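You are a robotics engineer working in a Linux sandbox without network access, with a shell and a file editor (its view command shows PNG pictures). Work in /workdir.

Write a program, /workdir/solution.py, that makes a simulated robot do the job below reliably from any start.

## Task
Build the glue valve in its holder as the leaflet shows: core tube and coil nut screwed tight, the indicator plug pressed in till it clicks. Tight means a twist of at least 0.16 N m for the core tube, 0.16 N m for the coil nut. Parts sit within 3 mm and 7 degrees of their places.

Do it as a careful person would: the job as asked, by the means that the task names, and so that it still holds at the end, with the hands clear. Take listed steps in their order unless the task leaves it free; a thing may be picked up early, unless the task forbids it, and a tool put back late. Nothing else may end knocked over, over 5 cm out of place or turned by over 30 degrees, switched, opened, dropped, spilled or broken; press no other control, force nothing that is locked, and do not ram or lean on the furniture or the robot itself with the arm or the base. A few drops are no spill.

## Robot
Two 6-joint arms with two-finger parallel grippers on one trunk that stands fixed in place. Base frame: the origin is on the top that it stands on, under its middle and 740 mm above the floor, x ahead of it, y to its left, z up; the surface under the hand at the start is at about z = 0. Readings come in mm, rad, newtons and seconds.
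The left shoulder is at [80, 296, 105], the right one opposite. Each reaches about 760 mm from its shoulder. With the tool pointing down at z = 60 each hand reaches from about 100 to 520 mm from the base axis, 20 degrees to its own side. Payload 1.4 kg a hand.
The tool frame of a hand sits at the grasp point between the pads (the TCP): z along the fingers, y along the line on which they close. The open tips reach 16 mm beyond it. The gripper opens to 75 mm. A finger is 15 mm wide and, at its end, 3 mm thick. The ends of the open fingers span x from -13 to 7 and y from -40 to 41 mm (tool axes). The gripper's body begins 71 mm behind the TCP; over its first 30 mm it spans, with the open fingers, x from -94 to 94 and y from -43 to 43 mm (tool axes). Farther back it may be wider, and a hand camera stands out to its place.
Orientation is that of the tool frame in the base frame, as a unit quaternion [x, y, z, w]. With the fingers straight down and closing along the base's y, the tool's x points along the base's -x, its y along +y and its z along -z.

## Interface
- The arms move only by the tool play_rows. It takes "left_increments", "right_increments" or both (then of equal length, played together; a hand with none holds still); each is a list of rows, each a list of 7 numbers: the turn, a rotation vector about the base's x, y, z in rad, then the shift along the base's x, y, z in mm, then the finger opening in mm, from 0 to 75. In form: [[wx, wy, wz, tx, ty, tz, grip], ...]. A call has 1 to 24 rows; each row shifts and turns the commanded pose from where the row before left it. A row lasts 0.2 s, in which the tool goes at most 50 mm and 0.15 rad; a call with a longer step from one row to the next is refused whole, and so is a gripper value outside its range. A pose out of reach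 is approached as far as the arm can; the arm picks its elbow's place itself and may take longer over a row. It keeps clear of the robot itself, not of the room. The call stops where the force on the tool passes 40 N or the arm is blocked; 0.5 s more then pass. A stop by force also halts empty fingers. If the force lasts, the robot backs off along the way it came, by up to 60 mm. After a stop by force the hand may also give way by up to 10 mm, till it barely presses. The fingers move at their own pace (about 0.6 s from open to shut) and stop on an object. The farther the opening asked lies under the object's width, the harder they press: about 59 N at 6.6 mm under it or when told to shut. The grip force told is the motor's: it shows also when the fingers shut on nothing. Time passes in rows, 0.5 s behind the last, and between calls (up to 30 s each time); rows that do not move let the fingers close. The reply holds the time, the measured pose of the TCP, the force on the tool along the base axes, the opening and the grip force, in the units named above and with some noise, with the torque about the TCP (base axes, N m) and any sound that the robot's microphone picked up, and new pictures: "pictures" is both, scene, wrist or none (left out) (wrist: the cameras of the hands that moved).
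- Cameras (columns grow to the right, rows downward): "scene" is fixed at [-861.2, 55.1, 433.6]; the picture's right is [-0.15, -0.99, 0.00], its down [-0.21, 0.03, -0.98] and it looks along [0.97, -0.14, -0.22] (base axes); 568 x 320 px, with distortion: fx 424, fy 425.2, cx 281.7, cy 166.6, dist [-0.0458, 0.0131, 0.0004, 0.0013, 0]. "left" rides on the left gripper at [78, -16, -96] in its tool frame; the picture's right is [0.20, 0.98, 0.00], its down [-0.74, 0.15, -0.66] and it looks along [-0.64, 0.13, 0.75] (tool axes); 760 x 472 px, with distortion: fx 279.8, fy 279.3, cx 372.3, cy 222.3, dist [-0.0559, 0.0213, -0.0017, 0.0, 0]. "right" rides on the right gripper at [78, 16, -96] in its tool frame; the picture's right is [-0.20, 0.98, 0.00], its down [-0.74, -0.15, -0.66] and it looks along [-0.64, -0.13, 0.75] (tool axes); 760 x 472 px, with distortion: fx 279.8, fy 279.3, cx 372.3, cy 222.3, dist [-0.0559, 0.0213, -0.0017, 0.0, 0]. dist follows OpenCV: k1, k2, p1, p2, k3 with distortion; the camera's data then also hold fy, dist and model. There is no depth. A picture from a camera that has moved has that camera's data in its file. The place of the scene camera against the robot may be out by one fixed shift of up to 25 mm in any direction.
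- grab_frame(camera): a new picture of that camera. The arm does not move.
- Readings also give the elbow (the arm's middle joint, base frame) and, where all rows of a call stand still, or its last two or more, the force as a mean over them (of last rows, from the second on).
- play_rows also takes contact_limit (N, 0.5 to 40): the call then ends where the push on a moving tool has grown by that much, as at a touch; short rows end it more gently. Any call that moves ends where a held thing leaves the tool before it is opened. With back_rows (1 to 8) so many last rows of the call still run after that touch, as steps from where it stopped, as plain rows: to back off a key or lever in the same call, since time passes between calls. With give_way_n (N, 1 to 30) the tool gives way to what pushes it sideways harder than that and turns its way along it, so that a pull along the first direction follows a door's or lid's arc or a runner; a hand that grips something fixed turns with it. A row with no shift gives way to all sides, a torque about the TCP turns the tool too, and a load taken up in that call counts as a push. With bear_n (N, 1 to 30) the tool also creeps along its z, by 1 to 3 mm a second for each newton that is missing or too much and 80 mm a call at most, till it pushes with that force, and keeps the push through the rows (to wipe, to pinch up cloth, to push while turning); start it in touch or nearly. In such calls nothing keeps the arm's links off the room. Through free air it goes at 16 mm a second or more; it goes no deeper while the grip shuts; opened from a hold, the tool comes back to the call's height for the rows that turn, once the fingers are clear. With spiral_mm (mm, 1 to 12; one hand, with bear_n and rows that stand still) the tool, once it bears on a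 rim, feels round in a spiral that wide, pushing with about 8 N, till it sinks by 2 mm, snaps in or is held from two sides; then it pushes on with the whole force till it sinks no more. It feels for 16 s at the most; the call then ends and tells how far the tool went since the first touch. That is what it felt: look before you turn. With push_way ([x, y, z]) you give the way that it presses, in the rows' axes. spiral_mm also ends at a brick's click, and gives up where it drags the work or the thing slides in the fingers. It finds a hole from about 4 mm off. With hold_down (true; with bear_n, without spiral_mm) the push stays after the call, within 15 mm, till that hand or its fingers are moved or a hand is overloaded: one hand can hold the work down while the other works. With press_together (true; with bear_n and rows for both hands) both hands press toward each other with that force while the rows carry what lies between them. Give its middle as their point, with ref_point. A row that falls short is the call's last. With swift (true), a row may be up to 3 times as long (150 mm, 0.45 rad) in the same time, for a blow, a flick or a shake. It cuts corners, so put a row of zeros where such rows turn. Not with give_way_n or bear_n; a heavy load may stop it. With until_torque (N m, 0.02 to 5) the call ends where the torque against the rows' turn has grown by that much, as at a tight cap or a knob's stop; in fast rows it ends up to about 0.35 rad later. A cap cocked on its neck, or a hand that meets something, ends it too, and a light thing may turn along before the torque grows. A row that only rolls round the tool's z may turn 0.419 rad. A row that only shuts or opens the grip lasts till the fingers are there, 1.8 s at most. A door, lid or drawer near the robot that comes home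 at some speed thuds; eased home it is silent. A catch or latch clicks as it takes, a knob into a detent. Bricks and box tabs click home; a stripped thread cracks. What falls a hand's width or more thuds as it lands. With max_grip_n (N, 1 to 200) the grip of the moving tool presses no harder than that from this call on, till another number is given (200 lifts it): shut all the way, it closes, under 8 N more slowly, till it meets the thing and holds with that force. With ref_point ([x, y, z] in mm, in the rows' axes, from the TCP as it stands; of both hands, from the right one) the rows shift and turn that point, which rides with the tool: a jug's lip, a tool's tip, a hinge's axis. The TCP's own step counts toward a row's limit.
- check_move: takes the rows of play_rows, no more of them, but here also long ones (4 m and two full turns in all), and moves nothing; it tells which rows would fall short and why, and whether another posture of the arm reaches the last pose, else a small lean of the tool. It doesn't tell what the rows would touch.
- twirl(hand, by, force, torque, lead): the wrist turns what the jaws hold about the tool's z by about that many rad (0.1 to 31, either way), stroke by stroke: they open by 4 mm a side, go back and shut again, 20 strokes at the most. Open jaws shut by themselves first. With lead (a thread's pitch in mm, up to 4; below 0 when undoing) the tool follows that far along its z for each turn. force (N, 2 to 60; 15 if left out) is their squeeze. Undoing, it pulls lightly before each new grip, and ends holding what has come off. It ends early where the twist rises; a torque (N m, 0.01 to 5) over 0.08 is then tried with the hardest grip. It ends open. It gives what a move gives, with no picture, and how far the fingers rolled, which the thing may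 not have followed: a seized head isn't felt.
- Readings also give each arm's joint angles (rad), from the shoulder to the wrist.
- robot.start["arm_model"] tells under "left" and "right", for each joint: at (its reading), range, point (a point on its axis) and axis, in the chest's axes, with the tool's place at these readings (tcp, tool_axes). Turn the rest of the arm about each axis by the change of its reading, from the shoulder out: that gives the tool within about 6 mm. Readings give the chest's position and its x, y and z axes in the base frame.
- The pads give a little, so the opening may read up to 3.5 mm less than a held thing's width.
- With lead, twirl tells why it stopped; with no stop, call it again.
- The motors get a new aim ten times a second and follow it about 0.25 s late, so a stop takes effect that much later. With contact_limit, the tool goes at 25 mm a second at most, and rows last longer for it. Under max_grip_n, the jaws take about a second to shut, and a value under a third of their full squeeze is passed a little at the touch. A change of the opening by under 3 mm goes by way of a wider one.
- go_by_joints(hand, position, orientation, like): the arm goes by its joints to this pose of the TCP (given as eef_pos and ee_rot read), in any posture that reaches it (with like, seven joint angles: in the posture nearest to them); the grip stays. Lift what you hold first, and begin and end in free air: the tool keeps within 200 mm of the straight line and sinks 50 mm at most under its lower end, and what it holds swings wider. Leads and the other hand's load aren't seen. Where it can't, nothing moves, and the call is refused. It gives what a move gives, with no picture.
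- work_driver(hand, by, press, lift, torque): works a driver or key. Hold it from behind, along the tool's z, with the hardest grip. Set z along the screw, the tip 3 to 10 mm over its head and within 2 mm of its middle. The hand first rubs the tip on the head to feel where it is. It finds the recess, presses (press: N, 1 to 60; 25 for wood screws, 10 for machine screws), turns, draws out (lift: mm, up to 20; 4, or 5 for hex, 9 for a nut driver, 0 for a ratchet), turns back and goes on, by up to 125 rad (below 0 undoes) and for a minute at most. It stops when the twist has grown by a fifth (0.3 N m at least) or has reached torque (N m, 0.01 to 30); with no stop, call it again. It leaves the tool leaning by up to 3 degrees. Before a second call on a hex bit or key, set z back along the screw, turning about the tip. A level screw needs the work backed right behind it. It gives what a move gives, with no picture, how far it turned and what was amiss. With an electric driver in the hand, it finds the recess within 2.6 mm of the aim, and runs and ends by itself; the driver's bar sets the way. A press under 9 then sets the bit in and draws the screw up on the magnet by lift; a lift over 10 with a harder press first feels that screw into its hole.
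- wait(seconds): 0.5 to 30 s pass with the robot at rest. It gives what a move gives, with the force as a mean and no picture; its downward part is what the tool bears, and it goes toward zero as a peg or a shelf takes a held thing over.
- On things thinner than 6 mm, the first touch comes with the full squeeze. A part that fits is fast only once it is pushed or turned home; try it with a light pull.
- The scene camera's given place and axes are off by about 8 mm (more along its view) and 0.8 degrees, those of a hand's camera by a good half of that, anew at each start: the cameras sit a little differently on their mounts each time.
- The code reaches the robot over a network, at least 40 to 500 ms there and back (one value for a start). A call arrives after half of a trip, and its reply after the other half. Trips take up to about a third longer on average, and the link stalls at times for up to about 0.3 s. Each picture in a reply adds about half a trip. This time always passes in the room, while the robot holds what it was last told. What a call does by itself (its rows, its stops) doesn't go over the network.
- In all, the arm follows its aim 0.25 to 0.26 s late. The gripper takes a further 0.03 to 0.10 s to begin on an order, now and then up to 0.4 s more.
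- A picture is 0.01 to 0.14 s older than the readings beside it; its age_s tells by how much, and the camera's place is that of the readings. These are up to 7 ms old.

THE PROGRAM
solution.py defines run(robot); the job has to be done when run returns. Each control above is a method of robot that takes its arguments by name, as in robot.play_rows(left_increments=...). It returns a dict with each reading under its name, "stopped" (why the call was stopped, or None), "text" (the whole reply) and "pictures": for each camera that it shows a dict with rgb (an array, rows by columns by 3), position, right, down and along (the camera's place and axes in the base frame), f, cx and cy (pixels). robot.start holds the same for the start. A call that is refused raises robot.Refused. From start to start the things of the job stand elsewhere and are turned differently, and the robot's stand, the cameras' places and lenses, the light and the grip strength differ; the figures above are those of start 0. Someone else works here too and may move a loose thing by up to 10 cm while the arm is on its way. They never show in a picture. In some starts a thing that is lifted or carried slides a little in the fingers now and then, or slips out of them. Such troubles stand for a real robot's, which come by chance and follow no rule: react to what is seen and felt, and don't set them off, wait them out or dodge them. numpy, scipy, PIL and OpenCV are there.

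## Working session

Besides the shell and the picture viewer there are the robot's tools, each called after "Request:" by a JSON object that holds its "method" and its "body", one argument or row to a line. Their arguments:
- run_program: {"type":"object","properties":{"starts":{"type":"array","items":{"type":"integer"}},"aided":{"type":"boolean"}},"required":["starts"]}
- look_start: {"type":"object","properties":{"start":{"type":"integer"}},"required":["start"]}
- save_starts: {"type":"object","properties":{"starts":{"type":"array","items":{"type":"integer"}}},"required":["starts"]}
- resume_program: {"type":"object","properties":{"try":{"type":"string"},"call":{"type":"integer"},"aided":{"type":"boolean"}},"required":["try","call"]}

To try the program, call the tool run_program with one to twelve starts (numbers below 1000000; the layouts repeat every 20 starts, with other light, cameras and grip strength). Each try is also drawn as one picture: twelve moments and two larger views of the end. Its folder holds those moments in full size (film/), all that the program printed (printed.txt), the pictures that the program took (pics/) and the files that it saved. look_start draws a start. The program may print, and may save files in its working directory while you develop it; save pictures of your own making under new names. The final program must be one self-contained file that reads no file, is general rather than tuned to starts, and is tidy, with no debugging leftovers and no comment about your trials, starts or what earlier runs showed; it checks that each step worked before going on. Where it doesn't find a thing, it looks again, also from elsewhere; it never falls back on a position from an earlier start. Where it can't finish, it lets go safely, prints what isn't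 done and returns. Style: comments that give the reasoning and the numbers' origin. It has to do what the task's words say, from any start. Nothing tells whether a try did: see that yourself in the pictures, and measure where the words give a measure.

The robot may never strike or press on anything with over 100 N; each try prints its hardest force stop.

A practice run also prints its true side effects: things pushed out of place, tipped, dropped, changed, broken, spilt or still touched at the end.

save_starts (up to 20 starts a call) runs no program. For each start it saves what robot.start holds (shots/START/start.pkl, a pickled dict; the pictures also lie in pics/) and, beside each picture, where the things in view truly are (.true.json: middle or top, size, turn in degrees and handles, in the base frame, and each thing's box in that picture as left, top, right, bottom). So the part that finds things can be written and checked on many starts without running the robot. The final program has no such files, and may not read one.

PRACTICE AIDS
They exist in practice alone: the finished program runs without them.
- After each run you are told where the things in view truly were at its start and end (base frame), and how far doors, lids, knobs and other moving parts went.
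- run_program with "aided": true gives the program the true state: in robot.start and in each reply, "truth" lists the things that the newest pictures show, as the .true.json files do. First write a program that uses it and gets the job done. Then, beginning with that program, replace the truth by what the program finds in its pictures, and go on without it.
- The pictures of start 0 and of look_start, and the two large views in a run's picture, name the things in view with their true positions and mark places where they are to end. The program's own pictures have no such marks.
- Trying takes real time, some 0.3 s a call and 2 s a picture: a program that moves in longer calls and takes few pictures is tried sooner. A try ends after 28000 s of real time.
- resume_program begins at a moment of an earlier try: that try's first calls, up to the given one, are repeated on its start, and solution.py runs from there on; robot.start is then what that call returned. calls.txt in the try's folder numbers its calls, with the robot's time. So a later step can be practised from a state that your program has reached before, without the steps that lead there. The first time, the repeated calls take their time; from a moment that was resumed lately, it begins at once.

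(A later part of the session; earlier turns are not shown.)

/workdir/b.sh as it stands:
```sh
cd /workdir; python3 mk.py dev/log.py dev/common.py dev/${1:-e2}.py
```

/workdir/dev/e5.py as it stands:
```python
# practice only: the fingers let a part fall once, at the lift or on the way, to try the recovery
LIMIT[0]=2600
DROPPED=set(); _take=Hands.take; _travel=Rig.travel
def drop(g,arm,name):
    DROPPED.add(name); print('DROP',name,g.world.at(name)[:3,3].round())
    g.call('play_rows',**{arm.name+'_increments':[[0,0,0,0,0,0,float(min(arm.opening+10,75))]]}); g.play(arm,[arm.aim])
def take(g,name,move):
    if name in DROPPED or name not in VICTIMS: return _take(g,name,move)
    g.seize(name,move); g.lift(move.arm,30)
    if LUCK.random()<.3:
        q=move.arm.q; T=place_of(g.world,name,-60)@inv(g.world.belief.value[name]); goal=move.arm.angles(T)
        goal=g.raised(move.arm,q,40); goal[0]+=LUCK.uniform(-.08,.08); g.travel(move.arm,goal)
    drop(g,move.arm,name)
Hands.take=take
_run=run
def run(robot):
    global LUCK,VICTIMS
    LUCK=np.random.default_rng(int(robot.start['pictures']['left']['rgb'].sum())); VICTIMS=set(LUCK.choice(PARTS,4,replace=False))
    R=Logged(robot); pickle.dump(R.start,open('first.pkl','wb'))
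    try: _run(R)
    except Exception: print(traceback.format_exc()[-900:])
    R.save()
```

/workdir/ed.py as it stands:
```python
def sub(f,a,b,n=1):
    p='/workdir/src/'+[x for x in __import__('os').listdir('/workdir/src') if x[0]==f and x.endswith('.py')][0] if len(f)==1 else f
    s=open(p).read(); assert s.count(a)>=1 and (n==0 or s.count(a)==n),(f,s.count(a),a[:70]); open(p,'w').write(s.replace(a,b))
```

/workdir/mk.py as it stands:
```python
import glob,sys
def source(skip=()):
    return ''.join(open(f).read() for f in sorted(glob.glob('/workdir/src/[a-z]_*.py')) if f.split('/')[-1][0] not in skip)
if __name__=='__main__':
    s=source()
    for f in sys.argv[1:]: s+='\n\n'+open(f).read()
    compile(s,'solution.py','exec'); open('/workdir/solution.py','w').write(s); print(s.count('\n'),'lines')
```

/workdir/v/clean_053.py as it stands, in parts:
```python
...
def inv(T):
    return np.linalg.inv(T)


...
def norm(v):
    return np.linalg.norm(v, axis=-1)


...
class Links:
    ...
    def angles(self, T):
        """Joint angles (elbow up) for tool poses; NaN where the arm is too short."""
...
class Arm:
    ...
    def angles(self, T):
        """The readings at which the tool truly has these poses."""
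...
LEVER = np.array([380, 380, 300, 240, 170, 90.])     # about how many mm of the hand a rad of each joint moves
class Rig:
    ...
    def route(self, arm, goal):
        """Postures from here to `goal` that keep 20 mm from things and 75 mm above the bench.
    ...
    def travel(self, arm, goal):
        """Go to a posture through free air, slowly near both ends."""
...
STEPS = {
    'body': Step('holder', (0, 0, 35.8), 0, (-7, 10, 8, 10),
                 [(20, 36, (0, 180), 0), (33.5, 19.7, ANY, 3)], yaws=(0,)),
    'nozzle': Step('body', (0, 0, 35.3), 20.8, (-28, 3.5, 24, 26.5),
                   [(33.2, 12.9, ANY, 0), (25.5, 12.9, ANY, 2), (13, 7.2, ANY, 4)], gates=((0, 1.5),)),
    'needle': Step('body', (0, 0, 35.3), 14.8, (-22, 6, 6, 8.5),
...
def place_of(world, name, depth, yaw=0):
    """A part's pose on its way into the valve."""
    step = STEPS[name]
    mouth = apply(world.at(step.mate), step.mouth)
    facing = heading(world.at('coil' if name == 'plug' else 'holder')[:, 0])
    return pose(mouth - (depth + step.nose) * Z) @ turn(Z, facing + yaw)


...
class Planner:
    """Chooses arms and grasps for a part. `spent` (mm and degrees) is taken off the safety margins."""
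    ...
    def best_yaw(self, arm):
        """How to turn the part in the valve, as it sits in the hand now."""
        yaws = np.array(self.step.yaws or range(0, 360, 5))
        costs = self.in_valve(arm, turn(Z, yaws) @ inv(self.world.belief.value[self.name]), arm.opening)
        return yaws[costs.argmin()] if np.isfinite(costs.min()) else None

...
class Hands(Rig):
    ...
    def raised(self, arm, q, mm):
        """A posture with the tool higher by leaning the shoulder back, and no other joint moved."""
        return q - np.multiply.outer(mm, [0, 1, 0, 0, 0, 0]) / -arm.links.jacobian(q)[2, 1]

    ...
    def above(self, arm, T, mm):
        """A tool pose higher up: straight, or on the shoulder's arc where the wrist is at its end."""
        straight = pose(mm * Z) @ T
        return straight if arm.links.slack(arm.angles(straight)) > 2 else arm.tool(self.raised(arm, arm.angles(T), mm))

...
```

View /workdir/v/b.png

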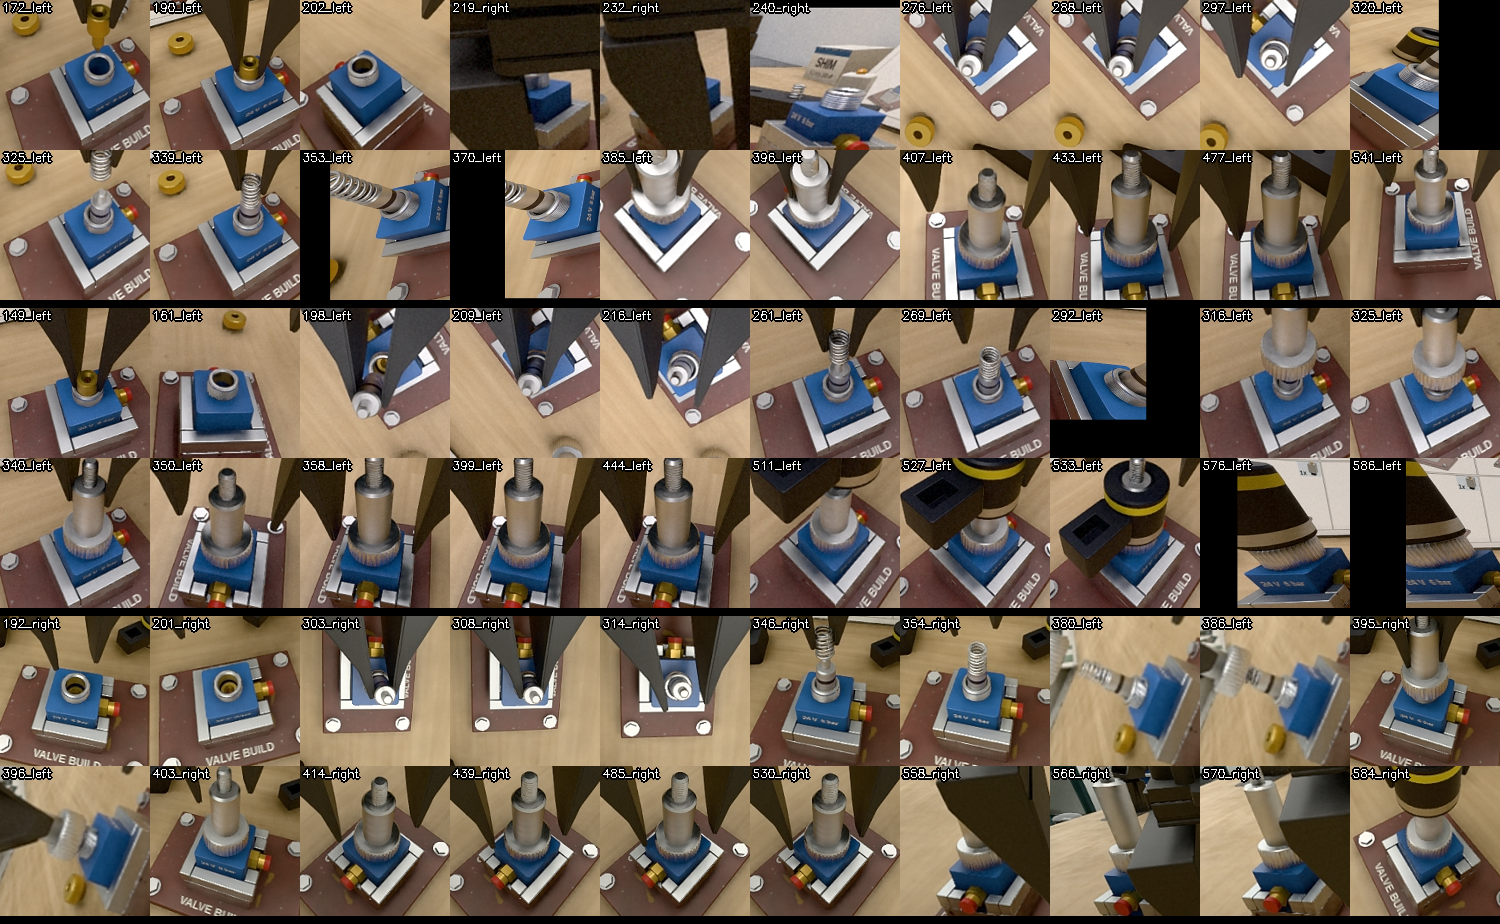

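View /workdir/v/a.png

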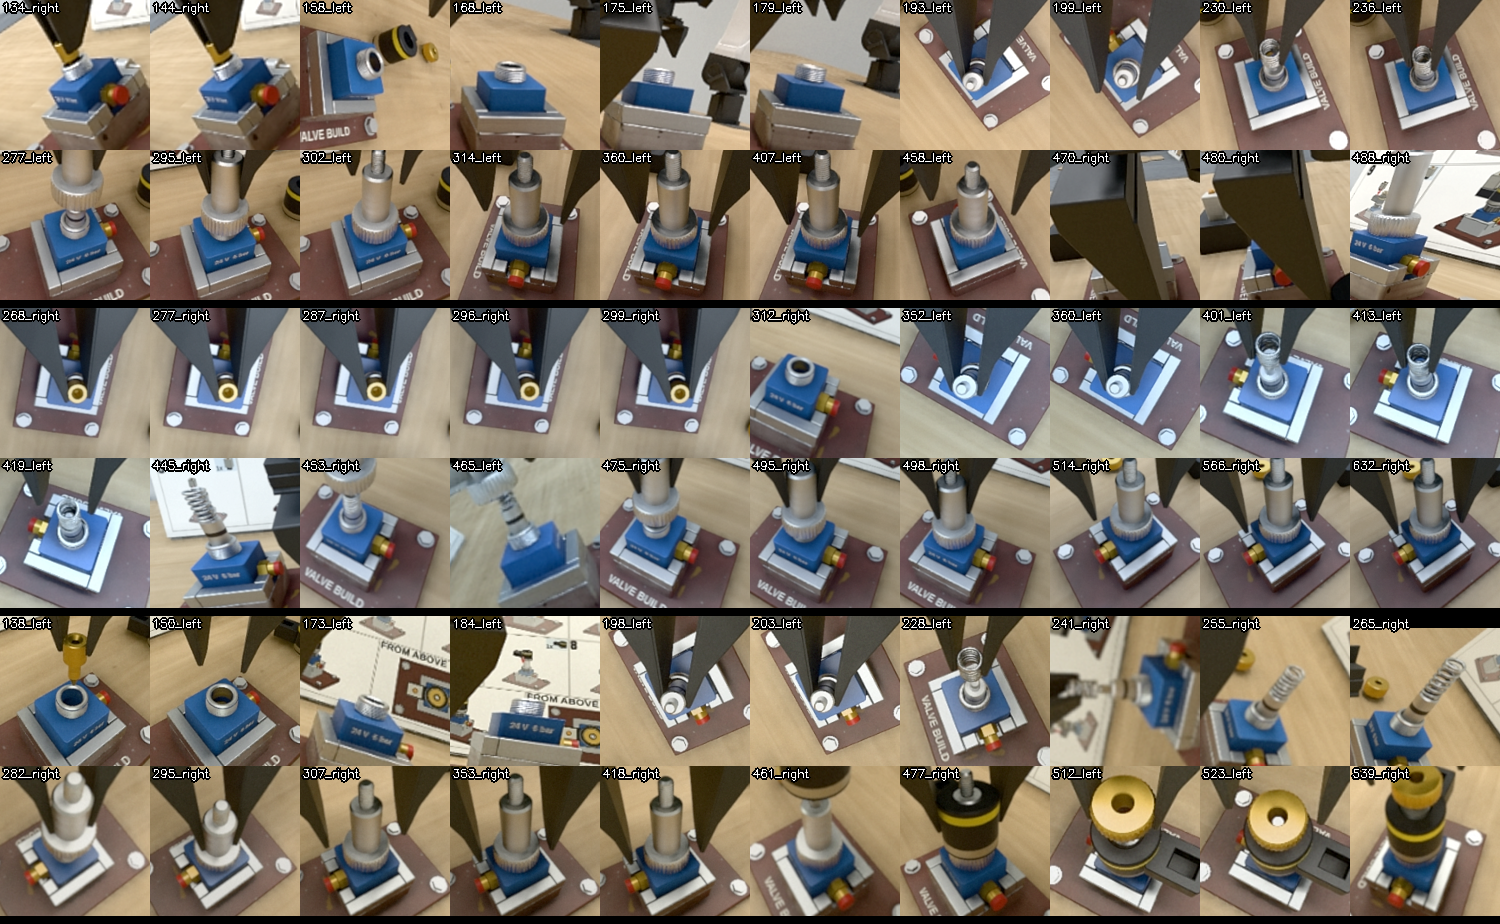

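```bash
cd /workdir && python3 - <<'EOF'
from ed import *
sub('/workdir/dev/e5.py','''    if LUCK.random()<.3:
        q=move.arm.q; T=place_of(g.world,name,-60)@inv(g.world.belief.value[name]); goal=move.arm.angles(T)
        goal=g.raised(move.arm,q,40); goal[0]+=LUCK.uniform(-.08,.08); g.travel(move.arm,goal)
''','''    if LUCK.random()<.75:
        arm=move.arm; yaw=Planner(g.world,name,spent=2.5).best_yaw(arm) if move.spot is None else None
        if yaw is not None:
            c=np.array(g.route(arm,arm.angles(g.above(arm,g.goal(name,STEPS[name].clear,yaw),6)))); m=np.r_[0,np.cumsum(norm(np.diff(c,axis=0)*LEVER)+1e-6)]
            s=LUCK.uniform(.05,.6)*m[-1]; goal=np.array([np.interp(s,m,j) for j in c.T])
        else: goal=g.raised(arm,arm.q,40); goal[0]+=LUCK.uniform(-.08,.08)
        g.travel(arm,goal)
''')
EOF
./b.sh e5
```

```text
2468 lines
```

Request:
{"method": "run_program", "body": {
  "starts": [220,223,226,229,232,236],
  "aided": true
}}

```text
start 220: the program ran to its end; ended at 2086 s after 1130 calls; force stops 0; side effects: none; picture: runs/054_start220/film.png
truly, at the start (base frame, mm): valve body middle [449.0, -271.0, 18.0], turned -141.0 degrees; armature needle middle [200.0, -204.0, 6.0], turned 168.0 degrees; return spring middle [196.0, -29.0, 33.0], turned -32.0 degrees; round coil middle [623.0, -324.0, 18.0], turned -17.0 degrees; core tube middle [265.0, -112.0, 33.0], turned -31.0 degrees; coil nut middle [377.0, 3.0, 8.0], turned 53.0 degrees; indicator plug middle [234.0, -53.0, 39.0], turned -32.0 degrees; shim carton middle [304.0, 375.0, 26.0], turned -45.0 degrees; valve parts block middle [177.0, -18.0, 15.0], turned -32.0 degrees; leaflet middle [568.0, 45.0, 133.0], turned -45.0 degrees
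truly, at the end (base frame, mm): valve body middle [390.0, -143.0, 44.0], turned -45.0 degrees; round coil middle [377.0, -128.0, 84.0], turned -48.0 degrees; core tube middle [385.0, -138.0, 85.0], turned 170.0 degrees; coil nut middle [385.0, -138.0, 111.0], turned 38.0 degrees; indicator plug middle [364.0, -114.0, 101.0], turned -44.0 degrees; valve parts block middle [177.0, -18.0, 15.0], turned -32.0 degrees; leaflet middle [568.0, 45.0, 133.0], turned -45.0 degrees
@61 DROP body [ 435. -180.   72.]
@64 body: the right arm stopped: the body slipped out
@107 body: the body is not seen where it was
@227 plan needle 14.8 right lean 98.0 at [ 207. -224.    6.] [ 313. -349.    6.]
@246 DROP needle [ 215. -213.   74.]
@249 needle: the right arm stopped: the needle slipped out
@258 plan needle 14.4 right lean -97.0 at [ 213. -227.    6.] [ 371. -288.    6.]
@260 ! play_rows None ["right hand out of reach, approached as far as the arm can: row 12 (row 12: the arm would meet the robot's body; short by 3.0 mm and 0.105 rad)"]
@261 needle: the right arm stopped: it fell short of its aim
@265 plan needle 15.9 right lean 98.0 at [ 212. -227.    6.] [ 334. -282.    6.]
@267 ! play_rows None ["right hand out of reach, approached as far as the arm can: row 11 (row 11: the arm would meet the robot's body; short by 8.0 mm and 0.122 rad)"]
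@268 needle: the right arm stopped: it fell short of its aim
@270 ! play_rows None ["right hand out of reach, approached as far as the arm can: row 4 (row 4: the arm would meet the robot's body; short by 5.0 mm and 0.035 rad)"]
@278 plan needle 15.3 right lean -97.0 at [ 213. -227.    6.] [ 394. -302.    6.]
@598 The tube is tight: 0.40 N m.
@625 DROP coil [ 505. -173.  125.]
@626 ! play_rows None ['heard: thud']
@628 coil: the right arm stopped: the coil slipped out
@978 The nut is tight: 0.28 N m.
@1002 DROP plug [327. -77. 122.]
@1003 ! play_rows None ['heard: thud']
@1005 plug: the right arm stopped: the plug slipped out
@1019 plan plug 21.6 right lean 83.0 at [334. -82.   9.] [ 203. -305.    9.]
@1111 ! play_rows None ['heard: snap']
@1127 The valve is built.
@1127 bod 26/0/-45 noz 14/0/-32 nee 38/1/173 spr 78/1/-68 tub 52/0/170 coi 66/0/-48 nut 103/0/38 plu 83/0/-44
@1130 real 3391 cpu 245 sim 2085.6

start 223: the program ran to its end; ended at 2010 s after 1184 calls; force stops 0; side effects: none; picture: runs/054_start223/film.png
truly, at the start (base frame, mm): valve body middle [147.0, -14.0, 18.0], turned -95.0 degrees; brass nozzle middle [429.0, 301.0, 17.0], turned 76.0 degrees; armature needle middle [196.0, 200.0, 6.0], turned -93.0 degrees; return spring middle [349.0, 156.0, 33.0], turned -68.0 degrees; round coil middle [246.0, -193.0, 18.0], turned -158.0 degrees; core tube middle [420.0, -169.0, 33.0], turned -98.0 degrees; indicator plug middle [366.0, 115.0, 39.0], turned -68.0 degrees; valve parts block middle [341.0, 176.0, 15.0], turned -68.0 degrees; grease tub middle [630.0, -350.0, 37.0], turned -90.0 degrees; shim carton middle [630.0, 400.0, 26.0], turned -90.0 degrees; leaflet middle [569.0, -34.0, 133.0], turned -90.0 degrees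; clogged element middle [315.0, -660.0, 32.0], turned -90.0 degrees
truly, at the end (base frame, mm): valve body middle [325.0, -27.0, 44.0], turned -91.0 degrees; round coil middle [325.0, -7.0, 84.0], turned -92.0 degrees; core tube middle [325.0, -20.0, 85.0], turned -98.0 degrees; coil nut middle [325.0, -20.0, 111.0], turned 35.0 degrees; indicator plug middle [326.0, 13.0, 101.0], turned -93.0 degrees; clogged element middle [315.0, -660.0, 32.0], turned -90.0 degrees; valve parts block middle [341.0, 176.0, 15.0], turned -68.0 degrees; filter cover middle [295.0, -860.0, 89.0], turned -90.0 degrees
@119 DROP nozzle [446. 278.  41.]
@122 nozzle: the left arm stopped: the nozzle slipped out
@131 plan nozzle 73.4 left lean -135.0 at [406. 274.  34.] [220. 331.  17.]
@168 plan nozzle 14.6 left lean -113.0 at [220. 334.   6.] [233.  61.   6.]
@308 plan needle 13.7 left lean -97.0 at [229. 199.   6.] [447. 319.   6.]
@408 DROP spring [363.  77. 106.]
@409 ! play_rows None ['heard: thud']
@411 spring: the left arm stopped: the spring slipped out
@420 plan spring 13.4 left lean -75.0 at [437.  20.   6.] [217. -94.   6.]
@695 The tube is tight: 0.39 N m.
@715 DROP coil [ 239. -200.   28.]
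@718 coil: the right arm stopped: the coil slipped out
@1084 The nut is tight: 0.25 N m.
@1109 DROP plug [376. 114.  51.]
@1112 plug: the left arm stopped: the plug slipped out
@1163 ! play_rows None ['heard: snap']
@1181 The valve is built.
@1181 bod 26/0/-91 noz 14/0/-148 nee 38/1/80 spr 78/1/168 tub 52/0/-98 coi 66/0/-92 nut 103/0/35 plu 83/0/-93
@1184 real 3592 cpu 269 sim 2010.1

start 226: the program ran to its end; ended at 3514 s after 1784 calls; force stops 0; side effects: none; picture: runs/054_start226/film.png
truly, at the start (base frame, mm): valve body middle [173.0, 39.0, 18.0], turned -73.0 degrees; brass nozzle middle [375.0, 27.0, 17.0], turned 2.0 degrees; armature needle middle [458.0, -165.0, 11.0], turned 67.0 degrees; return spring middle [283.0, 75.0, 33.0], turned -33.0 degrees; round coil middle [450.0, -386.0, 18.0], turned -156.0 degrees; core tube middle [223.0, -165.0, 33.0], turned 152.0 degrees; coil nut middle [304.0, -65.0, 8.0], turned 9.0 degrees; indicator plug middle [320.0, 50.0, 39.0], turned -33.0 degrees; shim carton middle [304.0, 375.0, 26.0], turned -45.0 degrees; valve parts block middle [265.0, 87.0, 15.0], turned -33.0 degrees; leaflet middle [546.0, 57.0, 133.0], turned -46.0 degrees
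truly, at the end (base frame, mm): valve body middle [390.0, -143.0, 44.0], turned -46.0 degrees; round coil middle [377.0, -128.0, 84.0], turned -50.0 degrees; core tube middle [385.0, -138.0, 85.0], turned -150.0 degrees; coil nut middle [385.0, -138.0, 111.0], turned -23.0 degrees; indicator plug middle [320.0, 51.0, 39.0], turned -33.0 degrees; shim carton middle [304.0, 375.0, 26.0], turned -45.0 degrees; valve parts block middle [265.0, 87.0, 15.0], turned -33.0 degrees; leaflet middle [546.0, 57.0, 133.0], turned -46.0 degrees
body: the right arm stopped: the body slipped out
@84 plan body 63.9 left lean 98.0 at [328.  -3.  18.] [209. -50.  18.]
@108 plan body 63.4 right lean -90.0 at [208. -48.  19.] [ 292. -280.   18.]
@142 plan body 63.4 right lean -90.0 at [ 291. -280.   17.] [ 307. -315.   18.]
@170 plan body 63.4 right lean -90.0 at [ 306. -315.   17.] [ 286. -250.   18.]
@195 plan body 63.4 right lean -90.0 at [ 284. -252.   17.] [ 311. -292.   18.]
@220 plan body 63.4 right lean -90.0 at [ 309. -292.   17.] [ 338. -292.   18.]
@247 plan body 18.0 right lean -45.0 at [ 336. -291.   17.] [ 240. -315.    0.]
@251 body: the body is not seen where it was
@260 plan body 18.7 right lean -45.0 at [ 359. -286.   18.] [ 228. -314.    0.]
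@377 plan needle 15.8 right lean 112.0 at [ 430. -155.   19.] [ 285. -298.    6.]
@395 ! play_rows stopped in row 12 (right hand): the held thing left the tool; the commanded pose is now the measured one []
@396 needle: the right arm stopped: the needle slipped out
@410 plan needle 15.0 right lean 83.0 at [ 405. -327.    6.] [ 312. -257.    6.]
@456 ! play_rows stopped in row 1 (right hand): the held thing left the tool; the commanded pose is now the measured one []
@457 needle: the right arm stopped: the needle slipped out
@542 DROP spring [276.  81. 102.]
@545 spring: the right arm stopped: the spring slipped out
@612 plan spring 13.4 right lean -105.0 at [ 128. -138.    6.] [ 334. -262.    6.]
@653 ! play_rows stopped in row 10 (right hand): the held thing left the tool; the commanded pose is now the measured one []
@654 spring: the right arm stopped: the spring slipped out
@672 plan spring 15.0 right lean -105.0 at [ 327. -218.    6.] [ 381. -289.    6.]
@939 The tube is tight: 0.41 N m.
@1001 ! play_rows stopped in row 1 (right hand): the held thing left the tool; the commanded pose is now the measured one []
@1002 nut: the right arm stopped: the nut slipped out
@1012 plan nut 10.5 right lean 98.0 at [300. -53.  13.] [ 311. -290.   13.]
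@1030 DROP nut [291. -38.  81.]
@1033 nut: the right arm stopped: the nut slipped out
@1158 nut: the fingers do not find it
@1330 nut: the nut is not to be found
@1498 nut: the nut is not to be found
@1536 nut: the fingers do not find it
@1599 nut: the fingers do not find it
@1639 nut: the fingers do not find it
@1678 nut: the fingers do not find it
@1738 nut: the fingers do not find it
@1779 nut: the fingers do not find it
@1779 Not done: nut, plug (the nut is not in place)
@1784 real 4925 cpu 456 sim 3514.0

start 229: the program ran to its end; ended at 2749 s after 1525 calls; force stops 0; side effects: none; picture: runs/054_start229/film.png
truly, at the start (base frame, mm): valve body middle [548.0, 134.0, 18.0], turned 138.0 degrees; brass nozzle middle [347.0, -65.0, 17.0], turned -90.0 degrees; armature needle middle [430.0, -114.0, 8.0], turned 65.0 degrees; return spring middle [412.0, -6.0, 33.0], turned -81.0 degrees; round coil middle [457.0, -232.0, 18.0], turned -86.0 degrees; core tube middle [290.0, -235.0, 33.0], turned 51.0 degrees; coil nut middle [314.0, -2.0, 8.0], turned 46.0 degrees; indicator plug middle [418.0, -50.0, 39.0], turned -81.0 degrees; leaflet middle [607.0, -225.0, 133.0], turned -86.0 degrees; valve parts block middle [408.0, 15.0, 15.0], turned -81.0 degrees; shim carton middle [680.0, 250.0, 26.0], turned -90.0 degrees
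truly, at the end (base frame, mm): valve body middle [375.0, -177.0, 44.0], turned -90.0 degrees; round coil middle [375.0, -156.0, 84.0], turned -90.0 degrees; core tube middle [375.0, -170.0, 85.0], turned -98.0 degrees; coil nut middle [375.0, -170.0, 111.0], turned 139.0 degrees; indicator plug middle [418.0, -50.0, 39.0], turned -81.0 degrees; clogged element middle [365.0, -810.0, 32.0], turned -90.0 degrees
truly, parts that move: brown mailer right inner wall turns from 90 (shut) to 0 (open) degrees: 0 at the start, 0 to 0 on the way, 0 at the end
@44 plan body 8.1 left lean 23.0 at [557. 145.   0.] [ 190. -112.   -0.]
@171 plan needle 15.3 right lean 105.0 at [424. -96.  10.] [293.  51.   6.]
@261 DROP spring [425.   3.  55.]
@264 spring: the right arm stopped: the spring slipped out
@346 DROP tube [ 369. -188.  145.]
@347 ! play_rows None ['heard: thud']
@349 tube: the right arm stopped: the tube slipped out
@755 The tube is tight: 0.33 N m.
@868 DROP nut [374. -91. 120.]
@869 ! play_rows None ['heard: thud']
@871 nut: the right arm stopped: the nut slipped out
@887 plan nut 15.0 left lean -135.0 at [381. -61.  16.] [226.  56.  17.]
@898 nut: the nut is not seen where it was
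@1001 nut: the fingers do not find it
@1177 nut: the nut is not to be found
@1227 nut: the fingers do not find it
@1278 nut: the fingers do not find it
@1334 nut: the fingers do not find it
@1370 nut: the fingers do not find it
@1405 nut: the fingers do not find it
@1485 nut: the fingers do not find it
@1520 nut: the fingers do not find it
@1520 Not done: nut, plug (the nut is not in place)
@1525 real 4592 cpu 349 sim 2749.0

start 232: the program ran to its end; ended at 2220 s after 1234 calls; force stops 0; side effects: none; picture: runs/054_start232/film.png
truly, at the start (base frame, mm): valve body middle [255.0, -168.0, 18.0], turned 26.0 degrees; brass nozzle middle [210.0, -15.0, 17.0], turned 115.0 degrees; armature needle middle [143.0, 248.0, 6.0], turned -58.0 degrees; round coil middle [488.0, -172.0, 18.0], turned -136.0 degrees; core tube middle [189.0, -64.0, 33.0], turned 34.0 degrees; coil nut middle [258.0, -340.0, 8.0], turned 151.0 degrees; indicator plug middle [281.0, 64.0, 39.0], turned -25.0 degrees; shim carton middle [233.0, 445.0, 26.0], turned -45.0 degrees; valve parts block middle [222.0, 91.0, 15.0], turned -25.0 degrees; leaflet middle [498.0, 116.0, 133.0], turned -45.0 degrees; grease tub middle [764.0, -85.0, 37.0], turned -45.0 degrees
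truly, at the end (base frame, mm): valve body middle [320.0, -72.0, 44.0], turned -46.0 degrees; round coil middle [305.0, -58.0, 84.0], turned -44.0 degrees; core tube middle [315.0, -67.0, 85.0], turned 10.0 degrees; coil nut middle [315.0, -67.0, 111.0], turned -42.0 degrees; indicator plug middle [291.0, -44.0, 101.0], turned -46.0 degrees; shim carton middle [234.0, 446.0, 26.0], turned -44.0 degrees; valve parts block middle [222.0, 91.0, 15.0], turned -25.0 degrees; leaflet middle [498.0, 116.0, 133.0], turned -45.0 degrees
@135 DROP body [ 244. -178.   29.]
@138 body: the right arm stopped: the body slipped out
@208 DROP nozzle [294. -57. 102.]
@211 nozzle: the right arm stopped: the nozzle slipped out
@220 plan nozzle 19.0 left lean -90.0 at [170.  49.   6.] [220. 243.   6.]
@256 ! play_rows None ["left hand out of reach, approached as far as the arm can: row 13 (row 13: the arm would meet the robot's body; short by 3.0 mm and 0.105 rad)"]
@257 nozzle: the left arm stopped: it fell short of its aim
@259 ! play_rows None ["left hand out of reach, approached as far as the arm can: row 4 (row 4: the arm would meet the robot's body; short by 7.0 mm and 0.087 rad)"]
@334 needle: neither hand can take the needle where it is
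@419 plan needle 18.4 left lean -113.0 at [174. 258.   6.] [213. 230.   6.]
@457 DROP needle [196. 258. 102.]
@458 ! play_rows None ['heard: thud']
@460 needle: the left arm stopped: the needle slipped out
@766 The tube is tight: 0.42 N m.
@830 DROP nut [ 327. -247.   94.]
@833 nut: the right arm stopped: the nut slipped out
@842 plan nut 15.3 right lean -135.0 at [ 429. -167.   16.] [ 324. -240.   17.]
@849 nut: the nut is not seen where it was
@858 plan nut 15.5 right lean -135.0 at [ 429. -166.   16.] [ 305. -275.   17.]
@1168 The nut is tight: 0.28 N m.
@1214 ! play_rows None ['heard: snap']
@1231 The valve is built.
@1231 bod 26/0/-46 noz 14/0/84 nee 38/1/-17 spr 78/1/41 tub 52/0/10 coi 66/0/-44 nut 103/0/-42 plu 83/0/-46
@1234 real 3603 cpu 357 sim 2219.9

start 236: the program ran to its end; ended at 2316 s after 1351 calls; force stops 0; side effects: none; picture: runs/054_start236/film.png
truly, at the start (base frame, mm): valve body middle [437.0, -12.0, 18.0], turned 34.0 degrees; brass nozzle middle [210.0, 220.0, 17.0], turned 152.0 degrees; armature needle middle [375.0, -85.0, 6.0], turned 179.0 degrees; return spring middle [389.0, 223.0, 33.0], turned -72.0 degrees; round coil middle [174.0, -147.0, 18.0], turned 169.0 degrees; coil nut middle [250.0, 134.0, 8.0], turned -86.0 degrees; indicator plug middle [403.0, 181.0, 39.0], turned -72.0 degrees; valve parts block middle [383.0, 244.0, 15.0], turned -72.0 degrees; grease tub middle [630.0, -300.0, 37.0], turned -90.0 degrees; shim carton middle [630.0, 450.0, 26.0], turned -90.0 degrees; leaflet middle [584.0, 30.0, 133.0], turned -90.0 degrees; clogged element middle [315.0, -610.0, 32.0], turned -90.0 degrees
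truly, at the end (base frame, mm): valve body middle [325.0, 23.0, 44.0], turned -91.0 degrees; round coil middle [325.0, 43.0, 84.0], turned -90.0 degrees; core tube middle [325.0, 30.0, 85.0], turned -23.0 degrees; coil nut middle [325.0, 30.0, 111.0], turned 101.0 degrees; indicator plug middle [325.0, 63.0, 101.0], turned -91.0 degrees; clogged element middle [315.0, -610.0, 32.0], turned -90.0 degrees; valve parts block middle [383.0, 244.0, 15.0], turned -72.0 degrees; filter cover middle [295.0, -810.0, 89.0], turned -90.0 degrees
@44 plan body 7.8 right lean 15.0 at [429. -26.  -0.] [195.   7.   0.]
@53 body: the body is not seen where it was
@97 body: the fingers closed to 42 mm on the body
@163 DROP nozzle [244. 171.  60.]
@166 nozzle: the left arm stopped: the nozzle slipped out
@176 plan nozzle 73.7 left lean 150.0 at [205. 193.  34.] [214. -15.  17.]
@329 plan needle 13.9 right lean 98.0 at [ 374. -114.    6.] [229. -67.   6.]
@426 DROP spring [379. 123. 103.]
@427 ! play_rows None ['heard: thud']
@429 spring: the left arm stopped: the spring slipped out
@459 spring: the spring is not seen where it was
@515 plan spring 13.7 left lean -75.0 at [450.  11.   6.] [225. -43.   6.]
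@800 The tube is tight: 0.39 N m.
@822 DROP coil [201. -82. 101.]
@823 ! play_rows None ['heard: thud']
@825 coil: the right arm stopped: the coil slipped out
@834 plan coil 26.9 left lean 105.0 at [ 199. -138.   18.] [257. 304.  18.]
@1260 The nut is tight: 0.28 N m.
@1283 DROP plug [406. 176.  53.]
@1286 plug: the left arm stopped: the plug slipped out
@1333 ! play_rows None ['heard: snap']
@1348 The valve is built.
@1348 bod 26/0/-91 noz 14/0/-148 nee 38/2/90 spr 78/2/-95 tub 52/0/-23 coi 66/0/-90 nut 103/0/101 plu 83/0/-91
@1351 real 3894 cpu 358 sim 2316.2
```

```bash
cd /workdir && cp v/clean_053.py solution.py && grep -n "" runs/054_start229/trace.txt | sed -n '/DROP nut/,/fingers do not find/p' | cut -c1-170 | head -36; echo; grep -n "" runs/054_start226/trace.txt | sed -n '/DROP nut/,/fingers do not find/p' | cut -c1-170 | head -18;  echo; grep -n "" runs/054_start232/trace.txt | sed -n '/DROP nut/,/stroke/p' | cut -c1-170 | head -20; sed -n '/^class Fit/,$p' src/d_view.py
```

```text
209:*** DROP nut [374. -91. 120.]
210:*** ! play_rows None ['heard: thud']
211:*** nut: the right arm stopped: the nut slipped out
212:find nut 1 (np.float64(0.29), np.int64(1), array([328.,   4.,   8.]), np.float64(1.0)) ([369.0, -67.0, 8.0], 180)
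213:879 lookout (no nut)
214:lookout [327.   4.  12.] ('left', array([276., 202., 140.]))
215:find nut 2 (np.float64(0.35), np.int64(1), array([382., -62.,   8.]), np.float64(-1.0)) ([369.0, -67.0, 8.0], 180)
216:887 lookout (no nut)
217:lookout [383. -62.   4.] ('right', array([ 207., -165.,  130.]))
218:find nut 3 (np.float64(0.82), np.int64(2), array([382., -62.,   8.]), np.float64(-1.0)) ([369.0, -67.0, 8.0], 180)
219:*** plan nut 15.0 left lean -135.0 at [381. -61.  16.] [226.  56.  17.]
220:894 l expect nut hol=0.38/2.0 nut=0.37/0.5 |  z 16.0 tilt 180.0 | true [369, -67, 8] foot 0 tilt 180 yaw -61
221:898 l expect nut hol=0.41/2.2 nut=0.23/0.4 |  z 16.0 tilt 180.0 | true [369, -67, 8] foot 0 tilt 180 yaw -61
222:*** nut: the nut is not seen where it was
223:find nut 1 None ([369.0, -67.0, 8.0], 180)
224:907 lookout (no nut)
225:lookout [381. -30.  10.] ('right', array([268., -98., 211.]))
226:find nut 2 (np.float64(0.43), np.int64(1), array([374., -58.,   8.]), np.float64(1.0)) ([369.0, -67.0, 8.0], 180)
227:911 lookout (no nut)
228:lookout [373. -58.  12.] ('right', array([199.,  45., 139.]))
229:find nut 3 (np.float64(0.91), np.int64(2), array([376., -57.,   8.]), np.float64(1.0)) ([369.0, -67.0, 8.0], 180)
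230:plan nut 5.5 right lean -22.0 at [379. -60.  -0.] None
231:916 r expect nut hol=0.65/1.5 nut=0.41/1.7 |  z -0.0 tilt 0.0 | true [369, -67, 8] foot 0 tilt 180 yaw -61
232:919 r expect nut hol=0.59/1.0 nut=0.31/0.8 |  z -0.0 tilt 0.0 | true [369, -67, 8] foot 0 tilt 180 yaw -61
233:924 r expect nut hol=0.60/1.4 nut=0.27/0.9 |  z -0.0 tilt 0.0 | true [369, -67, 8] foot 0 tilt 180 yaw -61
234:927 r seize nut hol=0.61/1.7 nut=0.54/1.6 |  z -4.4 tilt 4.1 | true [369, -68, 8] foot 0 tilt 180 yaw -61
235:929 r expect nut hol=0.61/1.5 nut=0.54/0.8 |  z 25.3 tilt 4.3 | true [369, -68, 38] foot 30 tilt 180 yaw -61
236:933 r expect nut hol=0.70/0.8 nut=0.53/0.9 | xy [0.44 0.11] depth -13.1 sd [0.42 0.53 1.14] z 130.3 tilt 0.6 | true [375, -170, 143] foot 134 tilt 175 yaw 65
237:936 l witnesses nut hol=0.53/2.0 tub=0.37/0.3 nut=0.48/0.7 | xy [0.26 0.33] depth -13.5 sd [0.41 0.47 0.4 ] z 130.7 tilt 0.5 | true [375, -170, 143] foot 134 tilt 175
238:943 r hover nut hol=0.69/1.1 nut=0.52/0.9 | xy [ 0.37 -0.32] depth -3.3 sd [0.36 0.4  0.6 ] z 120.5 tilt 0.2 | true [375, -170, 133] foot 124 tilt 175 yaw 65
239:944 l hover nut hol=0.54/1.0 tub=0.37/0.3 nut=0.44/0.3 | xy [ 0.32 -0.26] depth -3.3 sd [0.35 0.4  0.37] z 120.6 tilt 0.2 | true [375, -170, 133] foot 124 tilt 175 ya
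240:946 r insert nut hol=0.68/0.7 nut=0.56/0.7 | xy [0.2  0.02] depth 8.6 sd [0.3  0.34 0.46] z 108.6 tilt 2.2 | true [375, -170, 121] foot 112 tilt 175 yaw 65
241:950 bring (no nut)
242:957 r lookout nut hol=0.83/0.8 tub=0.38/0.2 nut=0.45/1.5 | xy [-0.07  0.19] depth 15.1 sd [0.3  0.31 0.75] z 102.1 tilt 0.3 | true [375, -170, 111] foot 103 tilt 180 
243:lookout [ 389. -131.   92.] ('right', array([ 366., -154.,  281.]))
244:961 r reach nut hol=0.61/0.6 nut=0.46/4.2 tub=0.38/0.4 | xy [0.26 0.27] depth 17.8 sd [0.26 0.27 0.37] z 99.3 tilt 0.1 | true [375, -170, 111] foot 103 tilt 180 yaw 6

344:*** DROP nut [291. -38.  81.]
345:*** nut: the right arm stopped: the nut slipped out
346:find nut 1 (np.float64(0.41), np.int64(1), array([304., -41.,  13.]), np.float64(0.0)) ([314.0, -1.0, 8.0], 180)
347:1038 lookout (no nut)
348:lookout [302. -45.  13.] ('right', array([225.,  31., 173.]))
349:find nut 2 (np.float64(0.46), np.int64(1), array([303.,   2.,   8.]), np.float64(1.0)) ([314.0, -1.0, 8.0], 180)
350:1046 lookout (no nut)
351:lookout [302.   3.  12.] ('left', array([397.,  96., 212.]))
352:find nut 3 (np.float64(1.07), np.int64(2), array([308.,   4.,   8.]), np.float64(1.0)) ([314.0, -1.0, 8.0], 180)
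353:plan nut 6.0 right lean 23.0 at [305.   3.  -0.] None
354:1054 r expect nut nut=0.45/2.6 |  z -0.0 tilt 0.0 | true [314, -1, 8] foot 0 tilt 180 yaw -54
355:1057 r expect nut hol=0.63/1.2 nut=0.41/1.4 |  z -0.1 tilt 0.0 | true [314, -1, 8] foot 0 tilt 180 yaw -54
356:1063 r expect nut hol=0.60/1.4 nut=0.33/1.6 |  z -0.1 tilt 0.0 | true [314, -1, 8] foot 0 tilt 180 yaw -54
357:1067 r seize nut hol=0.60/0.7 nut=0.48/1.5 |  z -3.0 tilt 1.3 | true [314, -1, 8] foot 0 tilt 180 yaw -53
358:1069 r expect nut hol=0.59/1.1 nut=0.55/0.6 |  z 26.2 tilt 1.2 | true [313, -2, 37] foot 29 tilt 180 yaw -53
359:1072 r expect nut hol=0.66/1.1 nut=0.56/0.3 tub=0.57/0.5 | xy [-0.78  1.04] depth -14.9 sd [0.85 0.43 0.63] z 131.8 tilt 0.2 | true [387, -136, 143] foot 135 tilt 179
360:1075 l witnesses nut hol=0.63/1.1 nut=0.19/0.2 tub=0.55/0.3 | xy [-0.82  0.94] depth -14.9 sd [0.86 0.46 0.66] z 131.7 tilt 0.2 | true [387, -136, 143] foot 135 tilt 
361:1081 r hover nut hol=0.63/0.8 nut=0.55/0.3 tub=0.61/0.4 | xy [-0.29 -0.22] depth -1.4 sd [0.76 0.35 0.59] z 118.3 tilt 0.3 | true [387, -137, 130] foot 121 tilt 179 y

297:*** DROP nut [ 327. -247.   94.]
298:*** nut: the right arm stopped: the nut slipped out
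299:find nut 1 None ([433.0, -153.0, 8.0], 180)
300:838 lookout (no nut)
301:lookout [ 327. -186.   10.] ('right', array([ 241., -209.,  234.]))
302:find nut 2 (np.float64(0.54), np.int64(1), array([ 425., -167.,    8.]), np.float64(1.0)) ([433.0, -153.0, 8.0], 180)
303:842 lookout (no nut)
304:lookout [ 424. -167.   12.] ('right', array([ 426., -370.,  141.]))
305:find nut 3 (np.float64(1.09), np.int64(2), array([ 429., -165.,    8.]), np.float64(-1.0)) ([433.0, -153.0, 8.0], 180)
306:*** plan nut 15.3 right lean -135.0 at [ 429. -167.   16.] [ 324. -240.   17.]
307:846 r expect nut nut=0.46/1.0 |  z 16.0 tilt 180.0 | true [433, -153, 8] foot 0 tilt 180 yaw 28
308:849 r expect nut hol=0.39/1.7 nut=0.27/0.8 |  z 16.0 tilt 180.0 | true [433, -153, 8] foot 0 tilt 180 yaw 28
309:*** nut: the nut is not seen where it was
310:find nut 1 None ([433.0, -153.0, 8.0], 180)
311:854 lookout (no nut)
312:lookout [ 368. -107.   10.] ('right', array([ 190., -210.,  136.]))
313:find nut 2 (np.float64(0.81), np.int64(1), array([ 428., -166.,    8.]), np.float64(-1.0)) ([433.0, -153.0, 8.0], 180)
314:858 lookout (no nut)
315:lookout [ 428. -166.    4.] ('right', array([ 428., -368.,  133.]))
316:find nut 3 (np.float64(1.38), np.int64(2), array([ 428., -165.,    8.]), np.float64(-1.0)) ([433.0, -153.0, 8.0], 180)
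class Fit:
    """A model laid on the edges of a picture, near a pose that is known to `cov`.

    quality is the share of its edges that were found. info and pull are the picture's own
    part of the normal equations for the change from the expected pose.
    """

    def __init__(self, view, model, expected, cov, hiding):
        self.T = view.search(model, expected, cov, hiding)
        self.quality, self.count, self.surprise = 0, 0, 0
        prior = inv(cov + spread(.01, .01))
        for reach in 5, 3.5, 2.5, 1.5, 1.5:         # pixels
            points, uv, normals = view.outline(model, self.T, hiding)
            if len(uv) < 8:
                self.quality = 0
                return
            offset, weight = view.nearest_edges(uv, normals, reach)
            A = view.sensitivity(points, normals, self.T[:3, 3])
            so_far, step = change_to(self.T, expected), np.zeros(6)
            for _ in range(5):
                miss = offset - A @ step
                weighted = A.T * weight / (1 + (miss / (.35 * reach)) ** 2) ** 2
                self.info = weighted @ A
                step = np.linalg.solve(self.info + prior, weighted @ offset - prior @ so_far)
            self.T = nudge(self.T, step)
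        change = change_to(self.T, expected)
        self.pull = (self.info + prior) @ change
        self.surprise = np.sqrt(change @ prior @ change)
        self.quality, self.count = np.mean(weight * np.exp(-.5 * (miss / .6) ** 2)), len(uv)
```

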